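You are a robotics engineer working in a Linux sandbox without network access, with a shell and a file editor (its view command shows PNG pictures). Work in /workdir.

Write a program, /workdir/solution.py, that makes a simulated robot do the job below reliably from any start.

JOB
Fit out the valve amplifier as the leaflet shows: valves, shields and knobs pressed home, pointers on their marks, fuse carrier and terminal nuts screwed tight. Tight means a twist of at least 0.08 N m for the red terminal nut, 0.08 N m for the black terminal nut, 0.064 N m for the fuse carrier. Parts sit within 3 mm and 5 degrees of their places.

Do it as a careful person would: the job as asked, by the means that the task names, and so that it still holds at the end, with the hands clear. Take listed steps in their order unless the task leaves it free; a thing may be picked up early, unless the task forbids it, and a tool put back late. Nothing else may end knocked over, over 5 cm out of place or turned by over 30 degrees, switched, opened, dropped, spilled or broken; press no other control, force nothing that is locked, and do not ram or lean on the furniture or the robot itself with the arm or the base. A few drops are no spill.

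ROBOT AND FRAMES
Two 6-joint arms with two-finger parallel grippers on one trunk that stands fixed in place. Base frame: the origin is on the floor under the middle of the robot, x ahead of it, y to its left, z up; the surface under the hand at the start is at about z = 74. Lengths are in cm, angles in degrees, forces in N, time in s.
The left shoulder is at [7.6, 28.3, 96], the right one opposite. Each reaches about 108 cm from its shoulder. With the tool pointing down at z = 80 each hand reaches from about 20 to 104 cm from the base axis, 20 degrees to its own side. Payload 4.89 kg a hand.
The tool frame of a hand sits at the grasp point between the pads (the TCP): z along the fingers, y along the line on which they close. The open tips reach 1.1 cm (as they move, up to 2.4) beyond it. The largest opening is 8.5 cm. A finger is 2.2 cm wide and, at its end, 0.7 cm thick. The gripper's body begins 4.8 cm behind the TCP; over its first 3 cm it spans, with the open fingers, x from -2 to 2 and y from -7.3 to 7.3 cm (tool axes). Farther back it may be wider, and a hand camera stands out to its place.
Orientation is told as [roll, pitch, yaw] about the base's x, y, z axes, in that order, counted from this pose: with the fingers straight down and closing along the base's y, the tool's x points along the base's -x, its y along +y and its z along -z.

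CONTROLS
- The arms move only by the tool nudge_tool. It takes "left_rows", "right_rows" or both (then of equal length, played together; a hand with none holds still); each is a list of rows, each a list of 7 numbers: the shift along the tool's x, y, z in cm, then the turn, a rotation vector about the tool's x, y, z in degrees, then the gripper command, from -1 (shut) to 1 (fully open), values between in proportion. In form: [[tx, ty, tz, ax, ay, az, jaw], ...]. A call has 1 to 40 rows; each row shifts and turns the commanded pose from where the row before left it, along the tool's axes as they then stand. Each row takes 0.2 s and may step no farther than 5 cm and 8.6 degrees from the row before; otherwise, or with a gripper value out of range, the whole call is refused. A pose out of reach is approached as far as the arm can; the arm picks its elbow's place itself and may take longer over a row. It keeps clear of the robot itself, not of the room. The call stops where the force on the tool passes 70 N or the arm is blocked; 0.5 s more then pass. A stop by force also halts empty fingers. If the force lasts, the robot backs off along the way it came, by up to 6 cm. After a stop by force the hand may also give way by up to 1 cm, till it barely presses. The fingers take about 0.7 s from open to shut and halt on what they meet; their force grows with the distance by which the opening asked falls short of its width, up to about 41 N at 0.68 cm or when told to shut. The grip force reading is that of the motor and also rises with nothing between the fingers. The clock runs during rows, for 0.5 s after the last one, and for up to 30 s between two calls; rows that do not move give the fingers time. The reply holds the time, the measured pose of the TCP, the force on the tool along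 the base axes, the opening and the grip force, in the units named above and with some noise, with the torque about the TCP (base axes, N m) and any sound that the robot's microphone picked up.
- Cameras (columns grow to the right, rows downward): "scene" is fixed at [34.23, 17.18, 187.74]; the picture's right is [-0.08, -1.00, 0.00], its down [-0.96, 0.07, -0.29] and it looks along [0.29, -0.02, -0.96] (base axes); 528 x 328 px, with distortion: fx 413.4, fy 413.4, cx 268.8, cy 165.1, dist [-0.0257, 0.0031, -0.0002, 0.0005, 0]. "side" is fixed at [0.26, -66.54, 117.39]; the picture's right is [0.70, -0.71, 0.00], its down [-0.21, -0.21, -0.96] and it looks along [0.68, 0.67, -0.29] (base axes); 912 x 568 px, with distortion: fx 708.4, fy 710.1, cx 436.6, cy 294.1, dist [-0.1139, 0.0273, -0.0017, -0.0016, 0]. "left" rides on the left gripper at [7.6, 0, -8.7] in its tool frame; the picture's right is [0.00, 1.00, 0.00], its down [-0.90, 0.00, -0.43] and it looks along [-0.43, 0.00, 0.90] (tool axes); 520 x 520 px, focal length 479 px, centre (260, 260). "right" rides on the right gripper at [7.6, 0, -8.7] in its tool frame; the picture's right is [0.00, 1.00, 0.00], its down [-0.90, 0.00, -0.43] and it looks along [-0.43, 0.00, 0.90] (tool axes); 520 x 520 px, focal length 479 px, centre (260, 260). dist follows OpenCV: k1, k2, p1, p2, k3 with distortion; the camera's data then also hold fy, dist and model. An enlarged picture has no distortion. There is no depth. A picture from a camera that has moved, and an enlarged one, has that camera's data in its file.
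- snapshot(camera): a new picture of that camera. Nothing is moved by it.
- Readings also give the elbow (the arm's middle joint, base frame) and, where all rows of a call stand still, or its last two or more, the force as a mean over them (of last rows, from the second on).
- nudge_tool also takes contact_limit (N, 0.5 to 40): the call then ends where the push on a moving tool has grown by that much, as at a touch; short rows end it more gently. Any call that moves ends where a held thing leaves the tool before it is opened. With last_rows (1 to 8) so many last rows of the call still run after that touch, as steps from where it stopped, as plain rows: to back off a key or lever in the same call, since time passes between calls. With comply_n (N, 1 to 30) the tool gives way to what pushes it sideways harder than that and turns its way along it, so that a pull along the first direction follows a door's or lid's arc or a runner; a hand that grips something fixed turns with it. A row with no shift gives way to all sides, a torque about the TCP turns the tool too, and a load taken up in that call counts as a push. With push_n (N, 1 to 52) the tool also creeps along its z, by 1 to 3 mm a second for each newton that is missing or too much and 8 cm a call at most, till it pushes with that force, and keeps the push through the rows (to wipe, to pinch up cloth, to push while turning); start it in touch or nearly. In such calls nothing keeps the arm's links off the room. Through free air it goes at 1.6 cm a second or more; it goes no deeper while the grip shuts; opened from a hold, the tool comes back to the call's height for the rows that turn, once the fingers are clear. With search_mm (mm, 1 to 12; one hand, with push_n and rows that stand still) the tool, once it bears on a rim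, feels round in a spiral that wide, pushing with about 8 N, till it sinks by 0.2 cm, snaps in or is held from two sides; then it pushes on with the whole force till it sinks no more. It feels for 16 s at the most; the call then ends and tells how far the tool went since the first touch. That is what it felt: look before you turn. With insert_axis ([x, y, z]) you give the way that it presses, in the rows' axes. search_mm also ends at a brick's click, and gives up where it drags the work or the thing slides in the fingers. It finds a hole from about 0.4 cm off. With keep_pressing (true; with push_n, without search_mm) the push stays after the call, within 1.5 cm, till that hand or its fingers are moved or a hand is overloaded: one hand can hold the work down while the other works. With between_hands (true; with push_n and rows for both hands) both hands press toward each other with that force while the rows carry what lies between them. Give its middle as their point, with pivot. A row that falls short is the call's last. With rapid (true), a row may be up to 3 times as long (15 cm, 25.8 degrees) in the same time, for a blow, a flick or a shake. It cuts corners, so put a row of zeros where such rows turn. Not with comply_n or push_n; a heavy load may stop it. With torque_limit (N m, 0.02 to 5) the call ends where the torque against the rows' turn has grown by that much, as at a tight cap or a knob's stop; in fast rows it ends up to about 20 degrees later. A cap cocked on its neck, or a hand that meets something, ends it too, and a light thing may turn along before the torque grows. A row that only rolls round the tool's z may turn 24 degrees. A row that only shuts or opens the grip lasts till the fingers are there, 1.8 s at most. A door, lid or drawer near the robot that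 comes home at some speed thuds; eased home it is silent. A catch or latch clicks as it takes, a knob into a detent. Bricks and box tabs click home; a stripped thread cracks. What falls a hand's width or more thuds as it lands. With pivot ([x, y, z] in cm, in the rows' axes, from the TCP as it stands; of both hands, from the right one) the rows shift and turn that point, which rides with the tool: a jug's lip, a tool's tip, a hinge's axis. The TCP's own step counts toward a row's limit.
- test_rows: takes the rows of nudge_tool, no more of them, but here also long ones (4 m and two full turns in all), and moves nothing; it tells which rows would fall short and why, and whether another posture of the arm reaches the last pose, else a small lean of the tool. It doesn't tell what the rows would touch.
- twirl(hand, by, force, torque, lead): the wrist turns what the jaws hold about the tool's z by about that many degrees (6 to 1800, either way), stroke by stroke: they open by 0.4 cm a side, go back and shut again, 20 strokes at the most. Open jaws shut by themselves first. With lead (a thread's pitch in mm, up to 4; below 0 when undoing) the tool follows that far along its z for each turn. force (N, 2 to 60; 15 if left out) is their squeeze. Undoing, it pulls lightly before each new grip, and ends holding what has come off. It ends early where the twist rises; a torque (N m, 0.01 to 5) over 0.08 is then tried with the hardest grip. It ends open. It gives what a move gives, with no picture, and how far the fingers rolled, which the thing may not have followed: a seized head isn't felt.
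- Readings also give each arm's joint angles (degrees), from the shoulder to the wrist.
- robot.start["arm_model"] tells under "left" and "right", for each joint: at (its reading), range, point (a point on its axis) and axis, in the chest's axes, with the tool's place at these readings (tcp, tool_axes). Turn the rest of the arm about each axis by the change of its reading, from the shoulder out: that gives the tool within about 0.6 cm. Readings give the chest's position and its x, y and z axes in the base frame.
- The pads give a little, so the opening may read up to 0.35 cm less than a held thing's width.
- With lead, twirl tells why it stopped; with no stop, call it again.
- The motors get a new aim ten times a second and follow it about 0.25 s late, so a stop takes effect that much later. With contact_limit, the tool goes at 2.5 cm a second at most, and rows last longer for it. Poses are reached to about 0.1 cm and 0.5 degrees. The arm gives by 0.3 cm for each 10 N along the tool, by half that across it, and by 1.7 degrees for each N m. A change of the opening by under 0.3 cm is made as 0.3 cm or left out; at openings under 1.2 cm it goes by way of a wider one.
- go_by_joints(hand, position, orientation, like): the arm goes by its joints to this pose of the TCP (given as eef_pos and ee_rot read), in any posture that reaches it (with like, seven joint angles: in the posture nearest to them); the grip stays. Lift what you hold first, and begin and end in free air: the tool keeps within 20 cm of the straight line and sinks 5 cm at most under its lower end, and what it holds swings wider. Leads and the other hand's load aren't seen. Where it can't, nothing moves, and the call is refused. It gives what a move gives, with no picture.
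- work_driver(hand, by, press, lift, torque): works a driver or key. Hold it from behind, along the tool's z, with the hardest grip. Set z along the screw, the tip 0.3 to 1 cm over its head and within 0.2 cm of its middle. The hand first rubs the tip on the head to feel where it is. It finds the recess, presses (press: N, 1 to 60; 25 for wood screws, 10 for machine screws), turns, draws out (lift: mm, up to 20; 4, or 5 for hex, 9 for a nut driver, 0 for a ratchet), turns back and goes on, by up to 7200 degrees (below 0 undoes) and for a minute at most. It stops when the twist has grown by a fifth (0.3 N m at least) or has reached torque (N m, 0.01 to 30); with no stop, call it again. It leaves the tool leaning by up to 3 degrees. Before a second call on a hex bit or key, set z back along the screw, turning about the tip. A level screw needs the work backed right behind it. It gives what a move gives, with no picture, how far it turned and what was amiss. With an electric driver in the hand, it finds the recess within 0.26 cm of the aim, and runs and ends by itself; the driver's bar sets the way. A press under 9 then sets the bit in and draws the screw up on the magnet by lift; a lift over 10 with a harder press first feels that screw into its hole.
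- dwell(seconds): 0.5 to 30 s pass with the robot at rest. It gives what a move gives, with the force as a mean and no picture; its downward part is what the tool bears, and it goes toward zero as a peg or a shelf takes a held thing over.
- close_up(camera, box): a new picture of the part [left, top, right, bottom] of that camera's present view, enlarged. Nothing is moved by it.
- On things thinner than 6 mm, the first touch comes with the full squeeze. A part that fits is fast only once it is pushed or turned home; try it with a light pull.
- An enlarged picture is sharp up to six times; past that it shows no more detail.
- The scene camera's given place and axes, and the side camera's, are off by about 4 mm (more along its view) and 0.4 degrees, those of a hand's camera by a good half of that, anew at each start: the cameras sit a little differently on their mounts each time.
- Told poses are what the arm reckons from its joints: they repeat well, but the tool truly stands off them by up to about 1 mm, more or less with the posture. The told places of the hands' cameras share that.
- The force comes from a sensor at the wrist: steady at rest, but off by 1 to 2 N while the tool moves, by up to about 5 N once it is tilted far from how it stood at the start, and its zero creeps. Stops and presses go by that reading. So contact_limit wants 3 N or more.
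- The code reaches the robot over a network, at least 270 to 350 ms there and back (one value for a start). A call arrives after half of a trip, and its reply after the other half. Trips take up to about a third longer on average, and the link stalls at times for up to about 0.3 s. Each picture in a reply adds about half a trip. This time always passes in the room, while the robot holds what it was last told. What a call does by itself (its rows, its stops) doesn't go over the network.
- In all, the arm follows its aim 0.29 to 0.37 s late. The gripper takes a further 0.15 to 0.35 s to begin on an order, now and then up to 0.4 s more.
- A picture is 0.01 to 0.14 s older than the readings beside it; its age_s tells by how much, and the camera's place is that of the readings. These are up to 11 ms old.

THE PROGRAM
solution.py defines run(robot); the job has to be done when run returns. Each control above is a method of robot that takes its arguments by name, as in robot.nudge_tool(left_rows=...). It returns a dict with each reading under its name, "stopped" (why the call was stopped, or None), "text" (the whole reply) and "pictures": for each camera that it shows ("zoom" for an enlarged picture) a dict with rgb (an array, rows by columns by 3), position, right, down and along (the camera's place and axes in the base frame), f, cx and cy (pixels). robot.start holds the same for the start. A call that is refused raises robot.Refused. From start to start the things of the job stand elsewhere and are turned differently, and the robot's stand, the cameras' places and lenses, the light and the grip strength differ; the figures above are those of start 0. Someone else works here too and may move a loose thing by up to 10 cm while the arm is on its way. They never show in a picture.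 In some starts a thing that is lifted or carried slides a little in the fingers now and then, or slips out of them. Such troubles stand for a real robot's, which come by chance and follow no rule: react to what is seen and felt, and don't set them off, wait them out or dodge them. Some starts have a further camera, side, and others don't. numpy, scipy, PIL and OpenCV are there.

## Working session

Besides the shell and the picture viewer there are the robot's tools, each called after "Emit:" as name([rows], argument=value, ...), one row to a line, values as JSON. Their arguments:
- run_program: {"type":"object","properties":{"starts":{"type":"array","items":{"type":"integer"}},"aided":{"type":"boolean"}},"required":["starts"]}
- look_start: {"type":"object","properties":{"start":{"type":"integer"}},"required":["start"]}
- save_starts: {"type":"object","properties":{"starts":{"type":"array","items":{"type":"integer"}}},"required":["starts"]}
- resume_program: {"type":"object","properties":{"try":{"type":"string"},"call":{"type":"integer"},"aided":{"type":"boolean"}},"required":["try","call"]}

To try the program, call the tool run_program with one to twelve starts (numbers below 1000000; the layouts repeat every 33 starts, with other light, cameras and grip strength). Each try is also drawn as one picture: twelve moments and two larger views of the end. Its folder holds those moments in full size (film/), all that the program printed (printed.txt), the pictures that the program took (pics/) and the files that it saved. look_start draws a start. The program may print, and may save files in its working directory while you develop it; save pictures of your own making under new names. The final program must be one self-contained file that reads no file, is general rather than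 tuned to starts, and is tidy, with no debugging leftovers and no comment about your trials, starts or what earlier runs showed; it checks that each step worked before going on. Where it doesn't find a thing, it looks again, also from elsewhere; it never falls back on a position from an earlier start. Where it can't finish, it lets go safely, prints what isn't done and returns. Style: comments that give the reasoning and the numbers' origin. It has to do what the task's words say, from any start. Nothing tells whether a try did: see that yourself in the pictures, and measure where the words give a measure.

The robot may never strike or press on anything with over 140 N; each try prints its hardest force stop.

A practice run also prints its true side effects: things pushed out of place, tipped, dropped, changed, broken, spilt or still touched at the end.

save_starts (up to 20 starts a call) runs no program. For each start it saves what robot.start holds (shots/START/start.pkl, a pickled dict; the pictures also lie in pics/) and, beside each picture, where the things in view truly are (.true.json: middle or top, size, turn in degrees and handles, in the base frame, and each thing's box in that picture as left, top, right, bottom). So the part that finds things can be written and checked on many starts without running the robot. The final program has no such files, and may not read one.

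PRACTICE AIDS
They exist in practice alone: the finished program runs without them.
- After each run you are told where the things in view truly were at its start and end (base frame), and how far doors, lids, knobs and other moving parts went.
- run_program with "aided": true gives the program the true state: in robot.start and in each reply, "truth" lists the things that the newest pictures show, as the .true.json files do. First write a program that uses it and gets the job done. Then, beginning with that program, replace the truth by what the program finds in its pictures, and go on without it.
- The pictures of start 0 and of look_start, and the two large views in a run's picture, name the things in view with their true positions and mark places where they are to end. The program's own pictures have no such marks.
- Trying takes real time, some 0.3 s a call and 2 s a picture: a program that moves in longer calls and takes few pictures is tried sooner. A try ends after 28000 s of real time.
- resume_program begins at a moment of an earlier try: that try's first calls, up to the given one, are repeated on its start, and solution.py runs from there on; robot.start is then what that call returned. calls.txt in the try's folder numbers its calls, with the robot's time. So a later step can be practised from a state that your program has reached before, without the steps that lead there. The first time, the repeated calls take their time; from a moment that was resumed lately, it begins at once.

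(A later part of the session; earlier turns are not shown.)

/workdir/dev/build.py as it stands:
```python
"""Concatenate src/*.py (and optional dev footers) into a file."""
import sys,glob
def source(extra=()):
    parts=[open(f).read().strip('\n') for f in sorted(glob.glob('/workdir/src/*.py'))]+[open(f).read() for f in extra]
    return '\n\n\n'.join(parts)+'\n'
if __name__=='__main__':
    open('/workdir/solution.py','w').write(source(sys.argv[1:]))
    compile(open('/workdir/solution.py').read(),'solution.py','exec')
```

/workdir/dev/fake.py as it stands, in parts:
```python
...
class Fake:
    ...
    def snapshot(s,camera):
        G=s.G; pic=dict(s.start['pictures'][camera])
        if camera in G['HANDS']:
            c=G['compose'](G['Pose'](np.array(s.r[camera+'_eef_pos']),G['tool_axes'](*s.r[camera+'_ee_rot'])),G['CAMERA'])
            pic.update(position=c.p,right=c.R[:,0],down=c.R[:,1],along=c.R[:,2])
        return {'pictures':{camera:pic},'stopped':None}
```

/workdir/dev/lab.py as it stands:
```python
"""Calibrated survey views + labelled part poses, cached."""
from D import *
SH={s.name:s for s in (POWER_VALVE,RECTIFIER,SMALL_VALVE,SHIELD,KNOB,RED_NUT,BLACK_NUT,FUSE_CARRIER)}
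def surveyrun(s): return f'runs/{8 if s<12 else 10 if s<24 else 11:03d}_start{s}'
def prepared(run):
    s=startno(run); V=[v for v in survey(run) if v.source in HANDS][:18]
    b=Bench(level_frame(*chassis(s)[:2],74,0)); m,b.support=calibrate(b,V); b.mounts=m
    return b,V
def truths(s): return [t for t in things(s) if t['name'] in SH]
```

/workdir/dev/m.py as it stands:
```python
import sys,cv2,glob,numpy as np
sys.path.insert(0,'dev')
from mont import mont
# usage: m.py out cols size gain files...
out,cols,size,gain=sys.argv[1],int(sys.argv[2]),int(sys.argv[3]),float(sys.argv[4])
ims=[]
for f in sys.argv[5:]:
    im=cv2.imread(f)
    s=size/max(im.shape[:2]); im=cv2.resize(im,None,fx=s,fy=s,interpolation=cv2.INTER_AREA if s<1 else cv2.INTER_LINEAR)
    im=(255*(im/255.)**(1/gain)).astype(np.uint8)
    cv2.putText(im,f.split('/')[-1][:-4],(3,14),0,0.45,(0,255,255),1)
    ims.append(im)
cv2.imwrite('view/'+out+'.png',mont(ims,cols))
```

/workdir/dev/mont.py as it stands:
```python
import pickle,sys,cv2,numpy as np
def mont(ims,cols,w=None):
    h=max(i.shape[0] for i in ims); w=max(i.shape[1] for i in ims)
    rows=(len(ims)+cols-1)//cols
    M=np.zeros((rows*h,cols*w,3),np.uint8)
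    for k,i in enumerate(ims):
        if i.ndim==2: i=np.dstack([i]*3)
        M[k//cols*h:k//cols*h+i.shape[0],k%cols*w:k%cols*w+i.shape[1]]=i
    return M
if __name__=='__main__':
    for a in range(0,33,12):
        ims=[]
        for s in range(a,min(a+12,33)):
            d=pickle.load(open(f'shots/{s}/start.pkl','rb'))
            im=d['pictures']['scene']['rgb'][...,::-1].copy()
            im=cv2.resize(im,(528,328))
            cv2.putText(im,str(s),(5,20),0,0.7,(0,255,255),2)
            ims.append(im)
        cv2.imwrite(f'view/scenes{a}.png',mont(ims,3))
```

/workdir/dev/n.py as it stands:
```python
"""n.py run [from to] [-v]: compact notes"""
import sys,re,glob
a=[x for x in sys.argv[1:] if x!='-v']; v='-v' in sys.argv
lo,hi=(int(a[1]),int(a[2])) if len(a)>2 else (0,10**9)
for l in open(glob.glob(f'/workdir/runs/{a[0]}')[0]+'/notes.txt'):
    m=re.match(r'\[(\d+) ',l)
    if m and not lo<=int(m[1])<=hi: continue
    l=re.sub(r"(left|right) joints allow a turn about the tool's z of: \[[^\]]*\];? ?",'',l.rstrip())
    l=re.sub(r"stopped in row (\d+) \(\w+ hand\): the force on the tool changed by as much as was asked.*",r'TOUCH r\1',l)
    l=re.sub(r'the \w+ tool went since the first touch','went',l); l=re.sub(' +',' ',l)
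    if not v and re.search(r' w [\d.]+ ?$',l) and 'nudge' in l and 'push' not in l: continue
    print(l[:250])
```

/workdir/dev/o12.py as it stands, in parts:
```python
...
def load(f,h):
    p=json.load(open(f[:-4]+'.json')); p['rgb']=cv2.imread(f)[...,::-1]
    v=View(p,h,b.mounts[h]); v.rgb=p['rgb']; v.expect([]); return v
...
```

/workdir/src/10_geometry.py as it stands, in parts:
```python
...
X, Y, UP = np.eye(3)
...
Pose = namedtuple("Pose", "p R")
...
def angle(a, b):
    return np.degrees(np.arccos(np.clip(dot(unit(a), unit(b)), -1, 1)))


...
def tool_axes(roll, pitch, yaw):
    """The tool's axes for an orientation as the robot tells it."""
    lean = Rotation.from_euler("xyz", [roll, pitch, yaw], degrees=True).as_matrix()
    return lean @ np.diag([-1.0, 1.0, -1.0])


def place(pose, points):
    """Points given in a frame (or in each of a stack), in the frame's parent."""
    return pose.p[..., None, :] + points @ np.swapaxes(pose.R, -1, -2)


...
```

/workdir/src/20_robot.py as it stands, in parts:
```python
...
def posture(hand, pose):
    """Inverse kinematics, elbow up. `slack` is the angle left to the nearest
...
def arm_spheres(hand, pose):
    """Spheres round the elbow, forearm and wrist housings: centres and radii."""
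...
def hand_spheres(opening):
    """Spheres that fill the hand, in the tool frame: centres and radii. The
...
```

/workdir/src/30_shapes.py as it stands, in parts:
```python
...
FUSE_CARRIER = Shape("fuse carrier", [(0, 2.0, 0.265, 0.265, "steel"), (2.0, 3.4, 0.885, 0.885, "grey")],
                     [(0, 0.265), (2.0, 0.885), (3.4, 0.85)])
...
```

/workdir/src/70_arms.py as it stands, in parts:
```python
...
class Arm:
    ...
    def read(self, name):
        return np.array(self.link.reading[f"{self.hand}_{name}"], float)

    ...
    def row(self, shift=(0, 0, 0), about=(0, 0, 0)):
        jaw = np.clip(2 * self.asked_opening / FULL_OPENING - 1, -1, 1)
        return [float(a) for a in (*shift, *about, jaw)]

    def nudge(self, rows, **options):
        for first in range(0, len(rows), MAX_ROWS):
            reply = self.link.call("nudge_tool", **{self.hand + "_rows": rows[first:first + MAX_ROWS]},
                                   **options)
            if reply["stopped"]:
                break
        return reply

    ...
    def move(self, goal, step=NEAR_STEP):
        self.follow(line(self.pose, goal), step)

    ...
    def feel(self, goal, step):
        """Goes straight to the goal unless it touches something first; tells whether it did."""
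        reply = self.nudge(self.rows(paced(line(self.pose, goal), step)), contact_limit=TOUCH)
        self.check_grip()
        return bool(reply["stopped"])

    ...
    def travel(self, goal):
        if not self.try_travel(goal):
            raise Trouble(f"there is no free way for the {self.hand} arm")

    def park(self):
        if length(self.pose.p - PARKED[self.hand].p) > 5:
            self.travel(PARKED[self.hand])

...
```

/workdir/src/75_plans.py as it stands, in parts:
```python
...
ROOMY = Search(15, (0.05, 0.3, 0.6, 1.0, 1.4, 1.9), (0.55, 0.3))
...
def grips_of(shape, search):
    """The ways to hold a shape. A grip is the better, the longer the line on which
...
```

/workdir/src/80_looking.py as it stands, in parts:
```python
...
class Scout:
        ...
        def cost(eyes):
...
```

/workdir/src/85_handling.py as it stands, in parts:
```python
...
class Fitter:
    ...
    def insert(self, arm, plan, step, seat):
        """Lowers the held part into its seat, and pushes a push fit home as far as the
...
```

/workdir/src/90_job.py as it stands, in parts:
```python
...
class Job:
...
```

```bash
cd /workdir && python dev/n.py 012_start23 498 2000 | grep -v "seat shift" | cut -c1-150 | grep -v "confirm\|take w\|TOUCH"; echo; python dev/n.py 012_start12 | grep -v "seat shift" | cut -c1-150 | grep -v "confirm\|take w\|TOUCH\|measured\|in_hand\|plan "
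```

```text
[498 t1514] on_seat [-0.01 0.01 -0.01] tilt 0.2 yaw -0.0 edges 0.71
[498 t1514] == 12 power valve -> power socket 2
[504 t1531] measured(2) 0.52 power valve [49.43 -0.86 75.68] ax[0.93 0.36 0. ] moved 0.23 mark 0.50
[504 t1531] plan left slant 45 cost 1.0 w 2.9/4.00 straight True
[519 t1566] in_hand foot [4.3 0.05 5.9 ] d [ 0.12 0.05 -0.07] turn [ 0.1 1.7 -0.1] edges 0.67
[524 t1579] . nudge l {'push_n': 30} [80.58 8.05 87.2 ] F [-7.2 -0.5 1. ] w 2.77 went: [-0.17, 0.0, -0.88]; heard: snap; stopped in row 8 (left hand):
[527 t1583] on_seat [0.01 0.02 0.1 ] tilt 1.2 yaw -0.0 edges 0.73
[527 t1583] == 13 power valve -> power socket 3
[533 t1601] measured(2) 0.51 power valve [ 83.97 -17.28 76.43] ax[ 0.04 -1. -0.02] moved 0.06 mark 0.50
[533 t1601] plan right slant 45 cost 2.7 w 2.9/4.00 straight True
[547 t1635] in_hand foot [5.07 0.01 7.39] d [ 0. 0.01 -0.03] turn [-0.3 0.5 0.3] edges 0.69
[552 t1648] . nudge r {'push_n': 30} [80.52 2.73 88.84] F [-2.2 -0.2 2.1] w 2.77 went: [-0.13, 0.04, -0.88]; heard: snap; stopped in row 8 (right hand
[555 t1652] on_seat [0.01 0.01 0.04] tilt 0.2 yaw -0.0 edges 0.65
[555 t1652] == 14 power valve -> power socket 4
[559 t1663] measured(2) 0.49 power valve [ 92.09 -28.94 76.48] ax[-0.99 -0.16 -0.01] moved 0.35 mark 0.50
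[559 t1663] plan right slant 60 cost 1.9 w 3.26/4.36 straight True
[576 t1696] in_hand foot [ 1.91 -0.05 3.05] d [-0.11 -0.05 0.13] turn [ 0.1 -0.1 -0.3] edges 0.75
[581 t1709] . nudge r {'push_n': 30} [80.66 -3.76 83.32] F [-3. 1.1 2.8] w 3.24 went: [-0.01, 0.02, -1.0]; heard: snap; stopped in row 8 (right hand):
[584 t1713] on_seat [ 0.01 -0.03 -0.02] tilt 0.2 yaw -0.0 edges 0.70
[586 t1722] end real 2939 cpu 53

[38 t74] calibrate 0.74 [ 82.99 -11.92 73.92] yaw 0.00
[38 t74] leaflet 0.76 [15.03 0.08 0. ]
[38 t74] find_parts 15 of 15
[38 t74] == 0 red terminal nut -> red post
[61 t221] . twirl r {'by': 1800} [ 89.82 -19.03 83.96] F [-0.7 0.6 0.1] w 2.85 fingers rolled: 1040.0; strokes: 7
[62 t286] . twirl r {'by': 1800} [ 89.75 -19.05 83.76] F [ 0. 1.2 -0.1] w 2.85 fingers rolled: 900.0; strokes: 6
[63 t320] . twirl r {'by': 1800} [ 89.79 -19.07 83.74] F [-0.2 0.8 -0.7] w 2.85 fingers rolled: 200.0; strokes: 4; stopped: the twist at the wrist ros
[65 t323] on_seat [ 0.02 0.01 -0.05] tilt 0.3 yaw 0.0 edges 0.82
[65 t323] == 1 black terminal nut -> black post
[88 t435] . twirl r {'by': 1800} [ 89.82 -25.02 84.03] F [-0.1 0.2 0.2] w 2.85 fingers rolled: 1050.0; strokes: 7
[89 t500] . twirl r {'by': 1800} [ 89.78 -25.02 83.77] F [ 0.1 -0.1 0.1] w 2.85 fingers rolled: 900.0; strokes: 6
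[90 t534] . twirl r {'by': 1800} [ 89.76 -25.02 83.74] F [-0.4 0.8 0.1] w 2.85 fingers rolled: 201.0; strokes: 4; stopped: the twist at the wrist rose
[92 t536] on_seat [ 0.01 -0.02 -0.06] tilt 0.5 yaw -0.0 edges 0.80
[92 t536] == 2 fuse carrier -> fuse holder
[120 t595] on_seat [ 0.04 -0. 0.34] tilt 1.7 yaw 0.0 edges 0.72
[128 t663] . twirl l {'by': 1800} [76.19 2.19 84.81] F [ 0.2 -0.2 -0.1] w 2.65 fingers rolled: 734.0; strokes: 6; stopped: the twist at the wrist rose
[130 t666] on_seat [-0. -0. 0.07] tilt 0.8 yaw 0.0 edges 0.75
[130 t666] == 3 pointer knob -> volume shaft
[158 t724] . nudge r {'push_n': 30} [ 76.35 -25.21 83.15] F [-3.1 1.1 4.7] w 2.48 went: [0.06, 0.04, -1.04]; heard: snap; stopped in row 8 (right hand
[161 t728] on_seat [ 0.01 0.02 -0.03] tilt 0.1 yaw 0.1 edges 0.72
[161 t728] == 4 pointer knob -> treble shaft
[188 t783] . nudge r {'push_n': 30} [ 76.31 -19.78 83.16] F [-0.8 -1.7 3.9] w 2.45 went: [0.06, 0.03, -0.12]; heard: snap; stopped in row 8 (right han
[191 t786] on_seat [ 0.02 -0. -0.05] tilt 0.2 yaw -0.0 edges 0.77
[191 t786] == 5 pointer knob -> bass shaft
[213 t843] . nudge l {'push_n': 30} [ 76.45 -14.41 83.13] F [-3. 0.4 1.3] w 2.48 went: [0.02, -0.04, -0.12]; heard: snap; stopped in row 8 (left hand)
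[216 t848] on_seat [ 0.02 -0.05 1.38] tilt 0.5 yaw 45.4 edges 0.66
[228 t870] . nudge l {'push_n': 47} [ 76.4 -14.34 84.42] F [-6.2 4.7 45.7] w 0.0 
[229 t872] TROUBLE the left arm fell short of where it was sent
[242 t895] . nudge l {'push_n': 47} [ 76.41 -14.38 84.46] F [-9.5 7.8 45.7] w 0.0 
[243 t897] TROUBLE the left arm fell short of where it was sent
[244 t900] TROUBLE the left arm fell short of where it was sent
[244 t900] SKIPPED
[244 t900] == 6 small valve -> left preamp socket
[271 t953] . nudge l {'push_n': 30} [76.19 -3.17 83.74] F [0.8 0.7 2.9] w 2.08 went: [0.05, 0.0, -0.6]; heard: snap; stopped in row 8 (left hand): it 
[274 t957] on_seat [0.06 0. 0.05] tilt 1.7 yaw -0.0 edges 0.67
[274 t957] == 7 small valve -> right preamp socket
[298 t1012] . nudge r {'push_n': 30} [76.27 -8.59 84.22] F [-2. 0.8 3.2] w 2.08 went: [-0.04, 0.02, -0.6]; heard: snap; stopped in row 8 (right hand):
[301 t1016] on_seat [ 0.04 -0. 0.1 ] tilt 1.0 yaw 0.0 edges 0.77
[301 t1016] == 8 valve shield -> left preamp socket
[329 t1088] . nudge r {'push_n': 30} [75.1 -2.95 83.15] F [-3.3 0.3 1.7] w 2.73 went: [0.19, 0.01, -0.91]; heard: snap; stopped in row 8 (right hand):
[332 t1092] on_seat [ 0.05 -0.03 -0.05] tilt 0.8 yaw 0.0 edges 0.80
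[332 t1092] == 9 valve shield -> right preamp socket
[373 t1213] . nudge l {'push_n': 30} [75.2 -8.62 85.44] F [-4.4 5.2 9.6] w 2.75 went: [-0.05, -0.11, -0.05]
[376 t1217] on_seat [ 0.02 -0.02 0.15] tilt 1.1 yaw -0.0 edges 0.65
[386 t1244] . nudge r {'push_n': 47} [76.18 -8.6 88.49] F [-8.1 -2.5 47.3] w 0.0 heard: snap
[387 t1247] TROUBLE the right arm fell short of where it was sent
[387 t1247] TROUBLE the right arm fell short of where it was sent
[387 t1247] SKIPPED
[387 t1247] == 10 rectifier valve -> rectifier socket
[414 t1312] . nudge l {'push_n': 30} [82.26 3.12 82.72] F [0.8 1.6 2.1] w 3.27 went: [0.08, 0.05, -1.08]; heard: snap; stopped in row 8 (left hand): i
[417 t1316] on_seat [0.01 0.31 0.18] tilt 3.4 yaw 0.0 edges 0.61
[426 t1338] . nudge l {'push_n': 47} [82.21 0.86 93.36] F [-5. 3.8 47.4] w 0.0 
[427 t1341] TROUBLE the left arm fell short of where it was sent
[435 t1356] . nudge l {'push_n': 47} [82.19 0.76 93.33] F [-5.3 3.6 47.6] w 0.0 
[436 t1358] TROUBLE the left arm fell short of where it was sent
[436 t1358] TROUBLE the left arm fell short of where it was sent
[436 t1358] SKIPPED
[436 t1358] == 11 power valve -> power socket 1
[464 t1419] . nudge l {'push_n': 30} [80.07 -5.22 87.34] F [1.1 1.4 2.4] w 2.8 went: [0.14, -0.1, -1.25]; heard: snap; stopped in row 8 (left hand): i
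[467 t1422] on_seat [ 0.07 -0.01 0.08] tilt 0.4 yaw -0.0 edges 0.61
[467 t1422] == 12 power valve -> power socket 2
[495 t1484] . nudge l {'push_n': 30} [ 82.03 -11.42 86.17] F [0.3 0.7 1.8] w 2.75 went: [0.01, -0.02, -0.81]; heard: snap; stopped in row 8 (left hand
[498 t1487] on_seat [-0.09 0.08 -0.11] tilt 0.9 yaw 0.0 edges 0.67
[498 t1487] == 13 power valve -> power socket 3
[541 t1599] . nudge l {'push_n': 30} [ 81.36 -17.99 86.25] F [0.8 2.4 3.7] w 2.75 went: [-0.11, -0.07, -0.88]; heard: snap; stopped in row 8 (left han
[544 t1602] on_seat [-0.11 0.03 0.1 ] tilt 1.3 yaw 0.0 edges 0.60
[544 t1602] == 14 power valve -> power socket 4
[569 t1661] . nudge r {'push_n': 30} [ 80.4 -23.84 85.55] F [2.2 0.4 2.5] w 2.88 went: [-0.03, 0.0, -0.9]; heard: snap; stopped in row 8 (right hand):
[572 t1665] on_seat [-0.01 -0.01 0.02] tilt 0.2 yaw 0.0 edges 0.66
[574 t1672] end real 3096 cpu 59
```

```bash
cd /workdir && python dev/n.py 012_start2 100 200 | grep -v "seat shift" | cut -c1-170; python dev/n.py 012_start2 200 2000 | grep  "TROUBLE\|SKIP\|==\|on_seat\|end" | cut -c1-120
```

```text
[101 t557] confirm [-0.04 0.01 -0. ] 0.4 merit 0.53
[106 t568] take w 1.72 off 0.04 -0.01
[109 t575] . nudge l [51.61 0.44 80.29] F [ 1.2 0.4 -0.1] w 0.0 stopped in row 6 (left hand): the held thing left the tool; the commanded pose is now the measured one
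[109 t575] TROUBLE the fuse carrier has slipped out of the fingers
[116 t594] find_parts 1 of 1 fuse carrier [52.28 0.67 75.64] ax[ 0. -0. -1.]
[121 t607] measured(2) 0.46 fuse carrier [52.32 0.71 75.72] ax[ 0.01 0.01 -1. ] moved 0.10 mark 0.50
[121 t607] plan right slant 105 cost 2.8 w 1.77/2.87 straight False
[124 t619] confirm [-0.07 0.07 -0. ] 0.2 merit 0.41
[128 t628] . nudge r [52.36 2.86 76.86] F [ 2.4 -0.3 -1.3] w 2.92 TOUCH r15
[130 t631] TROUBLE the hand met something on its way to the fuse carrier
[135 t645] measured(2) 0.45 fuse carrier [52.32 0.68 75.7 ] ax[ 0.01 0.01 -1. ] moved 0.12 mark 0.50
[135 t645] plan right slant 105 cost 2.8 w 1.77/2.87 straight False
[138 t657] confirm [-0.09 0.1 -0. ] 0.3 merit 0.38
[141 t664] . nudge r [51.75 2.82 76.84] F [ 1.5 -1.1 -2.3] w 2.92 TOUCH r15
[143 t667] TROUBLE the hand met something on its way to the fuse carrier
[143 t667] TROUBLE the hand met something on its way to the fuse carrier
[143 t667] SKIPPED
[143 t667] == 3 pointer knob -> volume shaft
[147 t676] measured(2) 0.60 pointer knob [ 70.23 -47.8 75.74] ax[-0. 0. 1.] moved 0.18 mark 1.00
[147 t676] plan right slant 0 cost 0.1 w 2.47/3.57 straight True
[149 t680] confirm [-0.04 0.03 -0. ] 0.1 merit 0.63
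[154 t690] take w 2.50 off 0.01 -0.00
[161 t703] in_hand foot [-0.02 0.01 2.91] d [-0.02 0.01 0.02] turn [0. 0.1 0.4] edges 0.84
[165 t712] . nudge r [ 76.37 -25.17 83.4 ] F [-0.4 0.1 1.5] w 2.5 TOUCH r16
[166 t719] . nudge r {'push_n': 30} [ 76.38 -25.13 83.4 ] F [-0.9 -0.1 2.8] w 2.5 went: [0.0, 0.04, 0.01]; stopped in row 8 (right hand): it sank and bears again, or is h
[169 t723] on_seat [0.07 0.03 0.15] tilt 0.5 yaw -0.3 edges 0.71
[177 t740] . nudge r {'push_n': 47} [ 76.39 -25.18 84.47] F [-12.4 -2. 47.4] w 0.0 heard: snap
[178 t742] TROUBLE the right arm fell short of where it was sent
[186 t758] . nudge r {'push_n': 47} [ 76.47 -25.17 84.45] F [-12.6 -1.6 46.6] w 0.0 
[187 t760] TROUBLE the right arm fell short of where it was sent
[187 t760] TROUBLE the right arm fell short of where it was sent
[187 t760] SKIPPED
[187 t760] == 4 pointer knob -> treble shaft
[191 t766] measured(2) 0.59 pointer knob [ 65. -36.2 75.76] ax[0. 0. 1.] moved 0.12 mark 1.00
[191 t766] plan right slant 0 cost 0.1 w 2.47/3.57 straight True
[193 t770] confirm [-0.05 0.05 -0. ] 0.1 merit 0.56
[198 t781] take w 2.46 off 0.01 -0.00
[213 t815] on_seat [-0.02 -0.01 -0.02] tilt 0.5 yaw -0.1 edges 0.71
[213 t815] == 5 pointer knob -> bass shaft
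[234 t868] on_seat [ 0.03 0. -0.01] tilt 0.2 yaw 0.3 edges 0.73
[234 t868] == 6 small valve -> left preamp socket
[265 t940] on_seat [ 0.02 -0. 0.16] tilt 1.9 yaw -0.0 edges 0.73
[265 t940] == 7 small valve -> right preamp socket
[293 t1008] on_seat [-0.01 0.01 0.32] tilt 2.1 yaw -0.0 edges 0.75
[303 t1029] TROUBLE the right arm fell short of where it was sent
[312 t1047] TROUBLE the right arm fell short of where it was sent
[312 t1047] TROUBLE the right arm fell short of where it was sent
[312 t1047] SKIPPED
[312 t1047] == 8 valve shield -> left preamp socket
[337 t1112] on_seat [ 0.09 -0. 0.04] tilt 0.9 yaw -0.0 edges 0.80
[348 t1141] TROUBLE the right arm fell short of where it was sent
[355 t1156] TROUBLE the right arm fell short of where it was sent
[355 t1156] TROUBLE the right arm fell short of where it was sent
[355 t1156] SKIPPED
[355 t1156] == 9 valve shield -> right preamp socket
[381 t1218] on_seat [ 0.04 0.01 -0.07] tilt 0.7 yaw -0.0 edges 0.68
[381 t1218] == 10 rectifier valve -> rectifier socket
[412 t1285] on_seat [-0.01 -0.01 0.01] tilt 0.1 yaw -0.0 edges 0.70
[412 t1285] == 11 power valve -> power socket 1
[460 t1397] on_seat [ 0. -0.04 0.08] tilt 0.3 yaw -0.0 edges 0.69
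[460 t1397] == 12 power valve -> power socket 2
[488 t1460] on_seat [-0.03 -0.14 -0.08] tilt 1.2 yaw -0.0 edges 0.64
[488 t1460] == 13 power valve -> power socket 3
[516 t1527] on_seat [-0.06 0.13 0.12] tilt 1.9 yaw -0.0 edges 0.66
[516 t1527] == 14 power valve -> power socket 4
[542 t1582] on_seat [-0.02 0.04 -0.04] tilt 0.4 yaw -0.0 edges 0.71
[544 t1589] end real 2946 cpu 52
```

```bash
cd /workdir && python - <<'E'
import pickle,numpy as np
L=pickle.load(open('runs/012_start2/log.pkl','rb'))
for i in list(range(121,131))+list(range(136,143)):
    c,a,r,_,_=L[i]
    if c=='nudge_tool':
        rows=np.array(a.get('right_rows',a.get('left_rows')))
        print(i+1,len(rows),rows[:,:6].sum(0).round(2),rows[-1,6].round(2),{k:v for k,v in a.items() if 'rows' not in k},r['right_eef_pos'],r['right_ee_rot'],r['right_ft_force'],r['right_torque'],r['stopped'] and r['stopped'][:80])
    else: print(i+1,c)
print(L[127][2]['text'])
E
ls runs/012_start2/pics | sed -n '20,40p'; sed -n 120,132p runs/012_start2/calls.txt | cut -c1-150
```

```text
122 19 [17.2  61.81 -7.92 13.07  5.17  0.42] 1.0 {} [33.02, -57.97, 104.02] [0.0, 0.0, 0.1] [0.1, 0.1, 0.7] [-0.02, 0.03, 0.02] None
123 21 [-65.94  34.42 -27.67  57.76  78.5  -57.18] -0.32 {} [52.31, 2.71, 81.18] [-1.3, 74.5, 90.4] [2.4, -0.5, -1.5] [-0.3, -0.03, -0.34] None
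124 snapshot
125 2 [ 0.04  0.05 -0.16 -0.11 -0.01  0.05] -0.32 {} [52.25, 2.83, 81.31] [-1.2, 74.5, 90.4] [2.5, -0.5, -2.2] [-0.4, -0.05, -0.35] None
126 2 [-0.05 -0.   -0.   -0.01 -0.01  0.05] -0.32 {} [52.26, 2.83, 81.2] [-1.2, 74.5, 90.4] [2.7, -0.3, -1.9] [-0.36, -0.05, -0.37] None
127 2 [ 0.05  0.01 -0.03 -0.01 -0.01  0.05] -0.32 {} [52.27, 2.83, 81.29] [-1.2, 74.5, 90.4] [2.6, -0.3, -2.0] [-0.37, -0.05, -0.36] None
128 15 [-4.85  0.06  1.32 -0.01 -0.01  0.05] -0.32 {'contact_limit': 4.5} [52.36, 2.86, 76.86] [-1.0, 74.4, 90.6] [2.4, -0.3, -1.3] [-0.29, -0.03, -0.33] stopped in row 15 (right hand): the force on the tool changed by as much as was 
129 2 [ 0.29 -0.   -0.08  0.    0.    0.  ] -0.32 {} [52.34, 2.85, 77.17] [-3.0, 74.6, 88.7] [1.7, -0.3, -2.3] [-0.42, -0.06, -0.24] None
130 5 [ 3.94  0.04 -1.09 -0.17 -0.13 -0.39] -0.32 {} [52.27, 2.87, 81.23] [-1.1, 74.5, 90.0] [2.1, -0.7, -1.7] [-0.32, -0.05, -0.3] None
131 21 [ 65.71 -29.49  34.32 -57.22 -78.75  57.02] -0.32 {} [33.14, -58.12, 103.97] [0.0, 0.0, 0.3] [-0.5, 0.1, 0.1] [-0.03, -0.05, 0.02] None
137 21 [-64.01  24.15 -32.53  68.53  75.98 -68.33] -0.32 {} [51.96, 2.68, 81.29] [-2.6, 74.6, 103.0] [2.3, -0.8, -2.6] [-0.43, -0.14, -0.28] None
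138 snapshot
139 2 [-0.07  0.2  -0.13  0.81 -0.02 -0.78] -0.32 {} [51.7, 2.72, 81.29] [0.0, 74.5, 106.7] [1.1, -0.6, -2.1] [-0.37, -0.16, -0.13] None
140 2 [-0.05 -0.04 -0.02 -0.16  0.1   0.2 ] -0.32 {} [51.73, 2.79, 81.25] [-0.1, 74.5, 106.6] [1.2, -0.7, -2.3] [-0.4, -0.17, -0.14] None
141 15 [-4.81  0.04  1.36 -0.16  0.1   0.17] -0.32 {'contact_limit': 4.5} [51.75, 2.82, 76.84] [0.2, 74.2, 106.9] [1.5, -1.1, -2.3] [-0.38, -0.15, -0.17] stopped in row 15 (right hand): the force on the tool changed by as much as was 
142 2 [ 0.29 -0.   -0.08  0.    0.    0.  ] -0.32 {} [51.75, 2.81, 77.18] [-1.6, 74.6, 104.7] [1.7, -1.0, -2.8] [-0.45, -0.16, -0.2] None
143 5 [ 3.94  0.01 -1.05  0.17 -0.   -0.33] -0.32 {} [51.73, 2.75, 81.22] [0.4, 74.6, 107.0] [1.5, -0.7, -2.5] [-0.42, -0.16, -0.19] None
t: 628.0
left_eef_pos: [33.2, 58.04, 103.98]
left_ee_rot: [0.2, 0.3, -0.1]
left_ft_force: [1.5, -0.2, -0.5]
left_torque: [0.06, 0.21, 0.0]
left_grip_width: 8.46
left_grasp_force: 0.1
left_joint angles: [-55.3, -28.3, 0.0, 126.0, 97.7, 90.4, -55.4]
left_elbow: [-4.91, 25.0, 133.4]
right_eef_pos: [52.36, 2.86, 76.86]
right_ee_rot: [-1.0, 74.4, 90.6]
right_ft_force: [2.4, -0.3, -1.3]
right_torque: [-0.29, -0.03, -0.33]
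right_grip_width: 2.92
right_grasp_force: 0.1
right_joint angles: [46.8, 74.5, 0.0, 37.6, 43.6, 132.8, -14.7]
right_elbow: [33.51, -11.68, 107.39]
right joints allow a turn about the tool's z of: [190.0, -160.0]
chest position: [-0.01, 0.01, 96.01]
chest axes: [[1.0, 0.0, 0.0], [0.0, 1.0, 0.0], [0.0, 0.0, 1.0]]
stopped in row 15 (right hand): the force on the tool changed by as much as was asked; the commanded pose now lies on the row's line, as far along as the tool got
017_left.png
019_left.json
019_left.png
022_left.json
022_left.png
024_left.json
024_left.png
028_right.json
028_right.png
031_right.json
031_right.png
033_right.json
033_right.png
036_right.json
036_right.png
038_right.json
038_right.png
041_right.json
041_right.png
043_right.json
043_right.png
120 607.4 s nudge_tool
121 607.7 s snapshot
122 613.9 s nudge_tool
123 619.2 s nudge_tool
124 619.6 s snapshot
125 621.3 s nudge_tool
126 622.7 s nudge_tool
127 624.0 s nudge_tool
128 628.0 s nudge_tool
129 629.4 s nudge_tool
130 631.4 s nudge_tool
131 636.7 s nudge_tool
132 641.1 s nudge_tool
```

```bash
cd /workdir && ls runs/012_start2/ runs/012_start2/film; ls runs/012_start2/pics | grep png | sed -n '34,48p'; ls shots/2; python - <<'E'
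import json,glob
f=glob.glob('/workdir/shots/2/pics/*scene.true.json')[0]
d=json.load(open(f))
for t in (d if isinstance(d,list) else d.get('things',d)): print(str(t)[:200])
E
```

```text
runs/012_start2/:
calls.txt
film
film.png
log.pkl
notes.txt
pics
printed.txt
solution.py
states.pkl

runs/012_start2/film:
00_0s.png
01_28s.png
02_59s.png
03_113s.png
04_144s.png
05_335s.png
06_529s.png
07_657s.png
08_813s.png
09_1071s.png
10_1325s.png
11_1589s.png
124_left.png
126_left.png
138_right.png
141_right.png
143_right.png
146_left.png
148_left.png
151_right.png
161_left.png
163_left.png
167_right.png
174_right.png
176_right.png
178_right.png
191_right.png
pics
start.pkl
{'name': 'rectifier valve', 'centre': [93.5, 19.5, 80.2], 'size': [4.2, 4.0, 10.9], 'yaw': 25.0, 'tilt': 0, 'foot_top_z': [74.8, 85.7], 'box': [150, 114, 168, 132]}
{'name': 'power valve', 'centre': [93.4, 26.7, 76.4], 'size': [3.3, 3.3, 9.7], 'yaw': -151.0, 'tilt': 92, 'foot_top_z': [74.4, 78.4], 'box': [126, 125, 155, 143]}
{'name': 'power valve', 'centre': [89.0, 11.0, 79.9], 'size': [3.3, 3.3, 9.7], 'yaw': -90.0, 'tilt': 0, 'foot_top_z': [75.1, 84.8], 'box': [180, 121, 195, 137]}
{'name': 'power valve', 'centre': [87.8, -49.1, 76.4], 'size': [3.3, 3.3, 9.7], 'yaw': 137.0, 'tilt': 92, 'foot_top_z': [74.5, 78.3], 'box': [350, 74, 368, 100]}
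{'name': 'power valve', 'centre': [80.1, -55.6, 75.9], 'size': [3.3, 3.3, 9.7], 'yaw': 132.0, 'tilt': 86, 'foot_top_z': [73.4, 78.4], 'box': [371, 94, 398, 111]}
{'name': 'small valve', 'centre': [79.0, 21.5, 79.0], 'size': [2.1, 2.0, 5.4], 'yaw': -90.0, 'tilt': 0, 'foot_top_z': [76.3, 81.7], 'box': [159, 163, 168, 172]}
{'name': 'valve shield', 'centre': [64.8, 12.6, 76.2], 'size': [2.8, 2.8, 6.2], 'yaw': -6.0, 'tilt': 90, 'foot_top_z': [74.4, 78.0], 'box': [193, 197, 214, 210]}
{'name': 'small valve', 'centre': [79.0, -37.0, 79.0], 'size': [2.1, 2.0, 5.4], 'yaw': -90.0, 'tilt': 0, 'foot_top_z': [76.3, 81.7], 'box': [332, 111, 341, 122]}
{'name': 'valve shield', 'centre': [89.5, -54.4, 75.9], 'size': [2.8, 2.8, 6.2], 'yaw': -33.0, 'tilt': 100, 'foot_top_z': [73.9, 78.0], 'box': [362, 72, 381, 86]}
{'name': 'pointer knob', 'centre': [56.6, -34.7, 74.9], 'size': [2.5, 2.5, 1.8], 'yaw': 13.0, 'tilt': 0, 'foot_top_z': [74.0, 75.8], 'box': [347, 180, 355, 189]}
{'name': 'pointer knob', 'centre': [65.0, -36.2, 75.7], 'size': [2.5, 2.5, 1.8], 'yaw': 149.0, 'tilt': 0, 'foot_top_z': [74.8, 76.6], 'box': [343, 155, 352, 163]}
{'name': 'pointer knob', 'centre': [70.3, -47.8, 75.7], 'size': [2.5, 2.5, 1.8], 'yaw': 37.0, 'tilt': 0, 'foot_top_z': [74.8, 76.6], 'box': [369, 131, 378, 139]}
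{'name': 'red terminal nut', 'centre': [68.2, 6.0, 75.5], 'size': [2.0, 2.0, 1.5], 'yaw': -105.0, 'tilt': 0, 'foot_top_z': [74.8, 76.3], 'box': [218, 184, 224, 190]}
{'name': 'black terminal nut', 'centre': [66.9, -2.3, 75.5], 'size': [2.0, 2.0, 1.5], 'yaw': 48.0, 'tilt': 0, 'foot_top_z': [74.8, 76.3], 'box': [244, 180, 250, 187]}
{'name': 'fuse carrier', 'centre': [73.4, 22.6, 75.7], 'size': [1.8, 1.8, 3.4], 'yaw': 119.0, 'tilt': 90, 'foot_top_z': [74.6, 76.8], 'box': [162, 182, 172, 191]}
{'name': 'duster', 'centre': [77.7, -64.2, 75.6], 'corners': [[85.8, -69.4, 74.1], [90.3, -56.3, 74.0], [68.1, -61.2, 76.1], [64.7, -69.0, 75.8]], 'top_z': 78.8, 'own_corners': [[90.3, -56.3, 74.0], [
```

```bash
cd /workdir && python dev/m.py a 2 520 1.0 runs/012_start2/pics/146_left.png runs/012_start2/pics/148_left.png runs/012_start2/pics/151_right.png runs/012_start2/pics/167_right.png; python -c "
from PIL import Image; print(Image.open('/workdir/runs/012_start2/film/07_657s.png').size)"
```

```text
(640, 400)
```

View /workdir/runs/012_start2/film/07_657s.png

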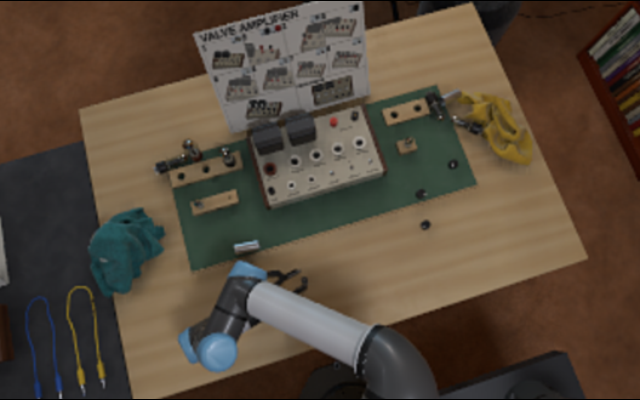

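View /workdir/view/a.png

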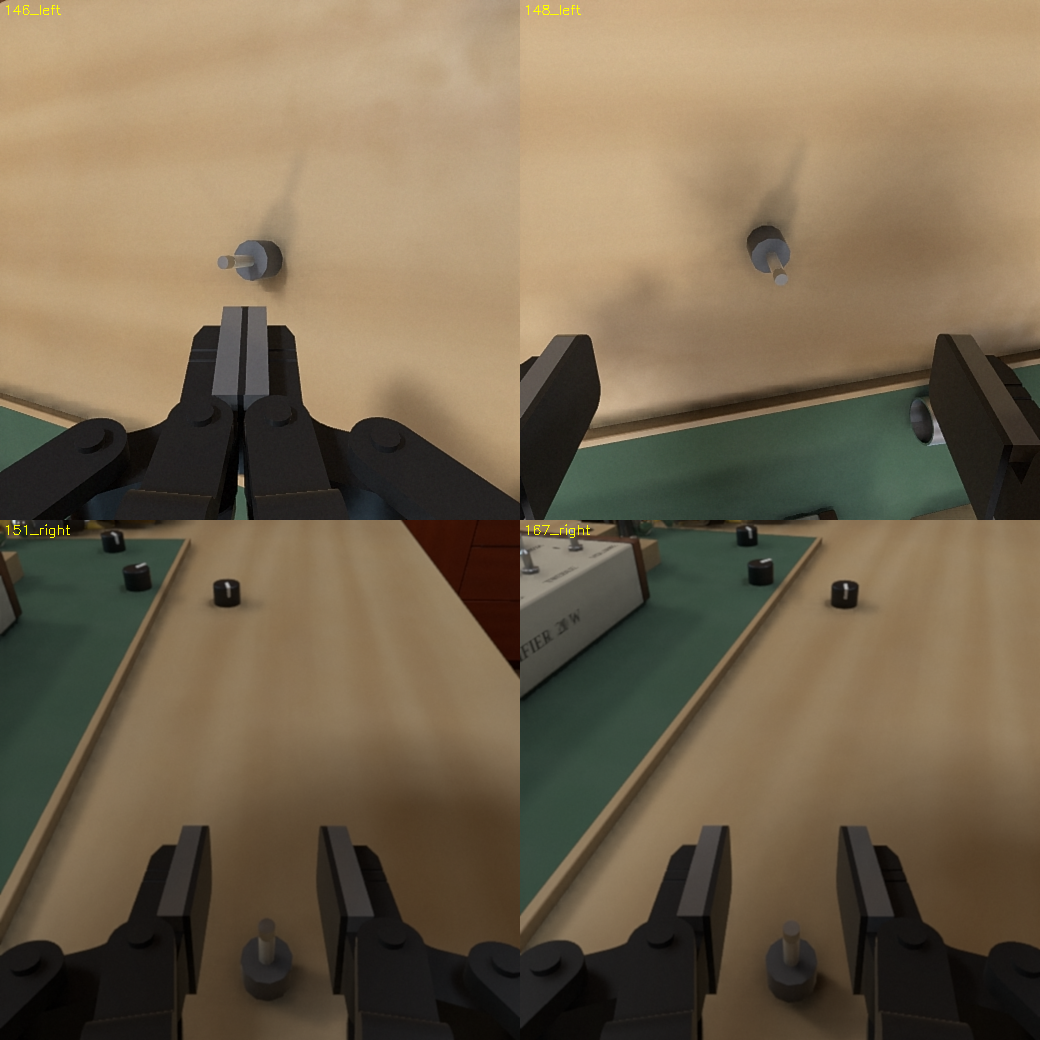

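```bash
cd /workdir && cat dev/S.py && python - <<'E'
import sys; sys.path.insert(0,'dev')
from S import *
np.set_printoptions(precision=2,suppress=True)
for p,r in (([52.36, 2.86, 76.86],[-1.0, 74.4, 90.6]),([51.75, 2.82, 76.84],[0.2, 74.2, 106.9])):
    pose=Pose(np.array(p),tool_axes(*r))
    c,rad=arm_spheres('right',pose); print((c[:,2]-rad)); a=posture('right',pose); print(a.link,a.across,a.wrist_1,a.wrist_2)
    c,rad=hand_spheres(2.9); w=place(pose,c); k=np.argsort(w[:,2]-rad)[:5]; print(c[k],(w[:,2]-rad)[k])
E
```

```text
"""from S import *  -> everything of the present sources."""
import sys,glob
sys.path.insert(0,'/workdir/dev')
for _f in sorted(glob.glob('/workdir/src/*.py')):
    exec(compile(open(_f).read(),_f,'exec'),globals())
np.set_printoptions(precision=2,suppress=True,linewidth=200)
[99.87 98.93 96.49 93.55 90.61 87.17 87.67 87.67 89.53 78.37 78.9 ]
[ 0.25  0.27 -0.93] [ 0.73 -0.69  0.  ] [49.18 23.49 92.67] [51.69 26.16 83.37]
[[-1.05  2.15  2.39]
 [-1.05  1.45  2.39]
 [-1.05 -1.45  2.39]
 [-1.05 -2.15  2.39]
 [-0.75  1.8   2.04]] [75.2  75.2  75.21 75.22 75.23]
[105.82 103.62  99.92  95.72  91.51  86.81  87.31  87.31  89.09  78.43  78.97]
[ 0.3   0.35 -0.89] [ 0.76 -0.64  0.  ] [42.1  21.61 92.31] [45.06 25.12 83.43]
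[[-1.05 -2.15  2.39]
 [-1.05 -1.45  2.39]
 [-1.05  1.45  2.39]
 [-1.05  2.15  2.39]
 [-0.75 -1.8   2.04]] [75.18 75.18 75.18 75.18 75.21]
```

```bash
cd /workdir && python - <<'E'
import sys; sys.path.insert(0,'dev')
from S import *
import pickle,glob
for run in sorted(glob.glob('runs/012_*')):
    L=pickle.load(open(run+'/log.pkl','rb'))
    for i,(c,a,r,_,_) in enumerate(L):
        if c=='nudge_tool' and 'contact_limit' in a:
            h='left' if 'left_rows' in a else 'right'
            if L[i-1][2].get(h+'_grasp_force',0)<3 or L[i-1][0]=='snapshot':
                R=tool_axes(*r[h+'_ee_rot']); lean=angle(R[:,2],-UP)
                rows=np.array(a[h+'_rows'])
                j=i-1
                while h+'_eef_pos' not in L[j][2]: j-=1
                goal=np.array(L[j][2][h+'_eef_pos'])+R@rows[:,:3].sum(0)
                if lean>25 or r['stopped']: print(run[-7:],i+1,h,round(lean),r[h+'_eef_pos'],np.array(r[h+'_eef_pos'])-goal,r[h+'_ft_force'],len(rows),(r['stopped'] or '')[:20])
E
```

```text
_start0 119 left 46 [60.6, 47.34, 76.51] [-0.03  0.03 -0.05] [0.2, 2.6, -2.2] 15 
_start0 337 left 61 [61.34, 35.99, 77.24] [ 0.01  0.02 -0.03] [0.4, -3.5, 2.9] 15 
_start0 365 right 30 [77.16, -36.64, 77.67] [ 0.06  0.06 -0.04] [0.6, 1.3, -1.1] 15 
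_start0 393 left 27 [85.8, 48.07, 77.1] [0.07 0.04 0.07] [0.1, -2.4, 0.7] 15 
_start0 419 left 36 [91.95, 37.5, 77.38] [ 0.01  0.07 -0.02] [0.3, -0.6, -2.7] 15 
_start0 481 left 47 [46.61, 0.21, 76.72] [ 0.04  0.05 -0.01] [0.0, -2.8, 0.9] 15 
_start0 537 right 32 [83.23, -35.54, 77.81] [-0.06  0.04 -0.  ] [-0.6, 1.9, -1.0] 15 
_start0 556 right 31 [80.32, -36.86, 77.78] [ 0.02 -0.01 -0.02] [0.8, 1.1, -0.8] 15 
start12 103 left 31 [74.08, 27.25, 77.67] [ 0.02 -0.03 -0.04] [1.3, -1.1, 0.3] 15 
start12 314 right 60 [64.09, 21.37, 77.26] [-0.05  0.06 -0.04] [2.1, 0.0, -0.6] 15 
start12 362 left 60 [52.77, 1.16, 76.39] [-0.03  0.01  0.02] [2.2, -0.3, 1.3] 15 
start12 402 left 30 [98.8, 20.36, 77.61] [-0.08  0.01  0.01] [1.4, -0.2, 0.2] 14 
start12 450 left 40 [90.22, 33.91, 77.69] [0.02 0.04 0.13] [0.0, 1.8, -0.3] 15 
start12 528 left 62 [50.63, 0.64, 76.37] [-0.07  0.02  0.  ] [2.0, 0.0, 2.1] 15 
start12 556 right 32 [84.03, -49.61, 77.96] [-0.03  0.04  0.01] [-0.7, 0.3, 0.1] 15 
_start2 128 right 74 [52.36, 2.86, 76.86] [0.12 0.   0.6 ] [2.4, -0.3, -1.3] 15 stopped in row 15 (r
_start2 141 right 74 [51.75, 2.82, 76.84] [0.07 0.04 0.59] [1.5, -1.1, -2.3] 15 stopped in row 15 (r
_start2 324 left 60 [64.85, 12.63, 77.36] [-0.04 -0.03  0.08] [0.3, -1.6, 4.0] 14 
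_start2 365 right 40 [89.4, -53.85, 77.95] [0.   0.05 0.07] [-0.9, -2.0, 1.4] 15 
_start2 423 left 32 [93.28, 30.13, 77.83] [ 0.04 -0.02 -0.06] [0.6, -0.4, 2.0] 15 
_start2 472 right 61 [47.48, -11.68, 76.64] [0.05 0.01 0.04] [1.8, -0.3, 1.9] 14 
_start2 500 right 32 [84.64, -49.2, 77.83] [ 0.06  0.01 -0.01] [-2.2, -1.0, -1.1] 15 
_start2 526 right 54 [81.12, -54.33, 76.74] [ 0.02  0.   -0.1 ] [1.9, -0.5, 0.4] 15 
start23 124 left 30 [62.48, 43.18, 77.65] [ 0.07  0.04 -0.11] [-2.5, -0.2, -0.5] 15 
start23 337 left 60 [72.95, 39.92, 77.25] [-0.04  0.13 -0.04] [-0.8, 0.3, -1.7] 15 
start23 387 right 30 [83.2, -23.26, 77.75] [ 0.01 -0.01 -0.09] [1.1, -1.0, 0.4] 15 
start23 433 left 34 [98.03, 38.25, 77.06] [-0.05 -0.06 -0.02] [-3.2, -0.8, -0.8] 15 
start23 511 left 44 [51.6, -0.13, 77.0] [-0.04 -0.1   0.01] [1.7, -0.7, 0.0] 15 
start23 539 right 48 [83.76, -21.38, 77.97] [-0.    0.02  0.01] [0.6, 1.5, -2.2] 15 
start23 567 right 31 [93.78, -28.71, 78.04] [ 0.01  0.02 -0.02] [-0.5, 0.5, -0.3] 15 
```

```bash
cd /workdir && cat dev/cached.py dev/r5.py dev/r1.py dev/ed.py; python - <<'E'
import sys; sys.path.insert(0,'dev')
from S import *
g=grips_of(FUSE_CARRIER,ROOMY)
for s in np.unique(g.slant): print(s,(g.slant==s).sum(),g.cost[g.slant==s].min().round(2),end=' | ')
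E
```

```text
from lab import *
def cached(s):
    d=pickle.load(open(f'/workdir/dev/cache/{s}.pkl','rb')); b=Bench(Pose(*d['frame'])); b.leaflet=Pose(*d['leaflet'])
    b.parts=[Part(SH[n],Pose(*p)) for n,p in d['parts']]; b.cloths=[Heap(b.frame,c,f) for c,f in d['cloths']]
    b.mounts={h:Pose(*m) for h,m in d['mounts'].items()}
    for p in b.parts:
        t=min((t for t in truths(s) if t['name']==p.shape.name),key=lambda t:length(p.middle-t['centre']))
        a=p.axis
        if p.shape.length<2:
            a=np.cos(np.radians(t['tilt']))*UP+np.sin(np.radians(t['tilt']))*(heading(t['yaw']+90.) if t['tilt']>60 else heading(180.))
        elif t['tilt']>45: a=np.cos(np.radians(t['tilt']))*UP+np.sin(np.radians(t['tilt']))*unit(a*[1,1,0])
        else: a=UP
        p.pose=Pose(np.array(t['centre'])+[0,0,.03]-a*p.shape.length/2,axes_about(a,heading(t['yaw']+90.)))
    return b
from cached import *
s=int(sys.argv[1]); xy=np.array(list(map(float,sys.argv[2].split(','))))
b=cached(s); P=Planner(b); part=min(b.parts,key=lambda p:length(b.local(p.middle)[:2]-xy))
print(part.shape.name,b.local(part.middle),part.axis,part.middle)
for search in (ROOMY,TIGHT):
  g=grips_of(part.shape,search); hold=inverse(Pose(g.held.p[:,None],g.held.R[:,None]))
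  rolled=axes_about(part.axis)@turn(np.arange(0,360,search.roll_step)[:,None]*UP)
  picks=compose(Pose(part.pose.p,rolled),hold); W=np.broadcast_to(g.width[:,None],picks.p.shape[:2])
  for room in search.rooms:
    for h in HANDS:
        obs=P.obstacles(h,[part]); c=P.rate(h,picks,W,room,obs)+g.cost[:,None]
        idx=np.argsort(c.ravel())[:40]; idx=[k for k in idx if np.isfinite(c.ravel()[k])]
        ok=[P.open_above(h,pick_out(picks,np.unravel_index(k,c.shape)),W.ravel()[k],room,obs+part.solids()) for k in idx]
        print(search.roll_step,room,h,np.isfinite(c).sum(),sum(ok),[(round(c.ravel()[k],2),int(g.slant[k//c.shape[1]]),round(float(length((raised(h,pick_out(picks,np.unravel_index(k,c.shape)),picks.p.reshape(-1,3)[k,2]+5).p-picks.p.reshape(-1,3)[k])[:2])),1)) for k in idx[:4]])
from cached import *
def desc(p,part):
    held=compose(inverse(p.pick.tool),part.pose); tipz=tip_reach(p.width)
    return f"{p.hand[0]}{p.slant} c{p.cost:.1f} w{p.width:.1f}/{p.opening-p.width:.1f} s{-dot(held.p-(tipz-1)*UP,held.R[:,2]):.1f}"+(' ALONG' if angle(p.pick.above.p-p.pick.tool.p,UP)>20 else '')+(' LEAN%.0f'%angle(p.goal.R[:,2],UP) if 1<angle(p.goal.R[:,2],UP)<20 else '')
for s in map(int,sys.argv[1:]):
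    b=cached(s); P=Planner(b); out=[]; t0=time.time()
    for step in STEPS:
        for seat in step.seats:
            loose=[p for p in b.loose() if p.shape is step.shape]
            if not loose: out.append('MISSING'); continue
            part=min(loose,key=lambda p:b.local(p.middle)[1]*np.sign(step.seats[-1].y-step.seats[0].y))
            txt=step.shape.name[:3]
            for k in range(4):
                plan=P.onto_seat(part,step,seat)
                if plan: txt+=' '+desc(plan,part); part.pose=b.home(step,seat); part.seat=seat; break
                who=part; plan=P.aside(part)
                if not plan:
                    who=P.in_the_way(part)
                    if not who: txt+=' STUCK %s'%b.local(part.middle); b.parts.remove(part); break
                    plan=P.aside(who); txt+=' CLEAR '+who.shape.name
                txt+=' ASIDE '+desc(plan,who); who.pose=plan.goal
            if any(a in txt for a in('STUCK','CLEAR','/0.2','/0.5','ALONG','LEAN')) or max(float(a[1:]) for a in txt.split() if a[0]=='c')>2.9 or os.environ.get('ALL'): out.append(txt.replace('/1.1',''))
    print(s,round(time.time()-t0),' | '.join(out))
def sub(f,a,b,cnt=1):
    s=open(f).read(); assert a in s,(f,a); open(f,'w').write(s.replace(a,b,cnt))
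def between(f,a,b,new):
    s=open(f).read(); i=s.index(a); j=s.index(b,i) if b else len(s); open(f,'w').write(s[:i]+new+s[j:])
-135 37 0.54 | -120 36 0.54 | -105 36 0.54 | -90 35 0.54 | -75 40 0.54 | -60 40 0.54 | -45 47 0.54 | -30 59 0.54 | -15 64 0.54 | 0 63 0.54 | 15 64 0.54 | 30 59 0.54 | 45 47 0.54 | 60 40 0.54 | 75 40 0.54 | 90 35 0.54 | 105 36 0.54 | 120 36 0.54 | 135 37 0.54 | 150 38 0.54 | 165 37 0.54 | 180 37 0.54 | 
```

```bash
cd /workdir && cat > dev/t_lean.py <<'E'
def run(robot):
    job = Job(robot); arm = job.arms["right"]; job.arms["left"].park()
    for lean, opening in ((74.5, 2.9), (68, 2.9), (62, 2.9), (80, 2.9), (74.5, 6)):
        R = tool_axes(0, lean, 90)
        arm.asked_opening = opening
        arm.travel(Pose(np.array([50, 2.8, 81.0]), R))
        hit = arm.feel(Pose(np.array([50, 2.8, 74.6]), R), 0.25)
        c, r = hand_spheres(opening); low = (place(arm.pose, c)[:, 2] - r).min()
        print(lean, opening, hit, arm.pose.p, "model low", round(low, 2), arm.read("ft_force"), arm.read("torque"))
        for k in range(2):
            arm.nudge([arm.row(shift=-0.2 * arm.pose.R[2])] + [arm.row()] * 3)
            print("   ", arm.pose.p, arm.read("ft_force"), arm.read("torque"))
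        if lean == 74.5 and opening == 2.9:
            try: robot.snapshot(camera="side")
            except Exception as e: print(e)
            robot.snapshot(camera="scene")
        arm.move(Pose(np.array([50, 2.8, 81.0]), R))
E
python dev/build.py dev/t_lean.py
```

```text
(no output)
```

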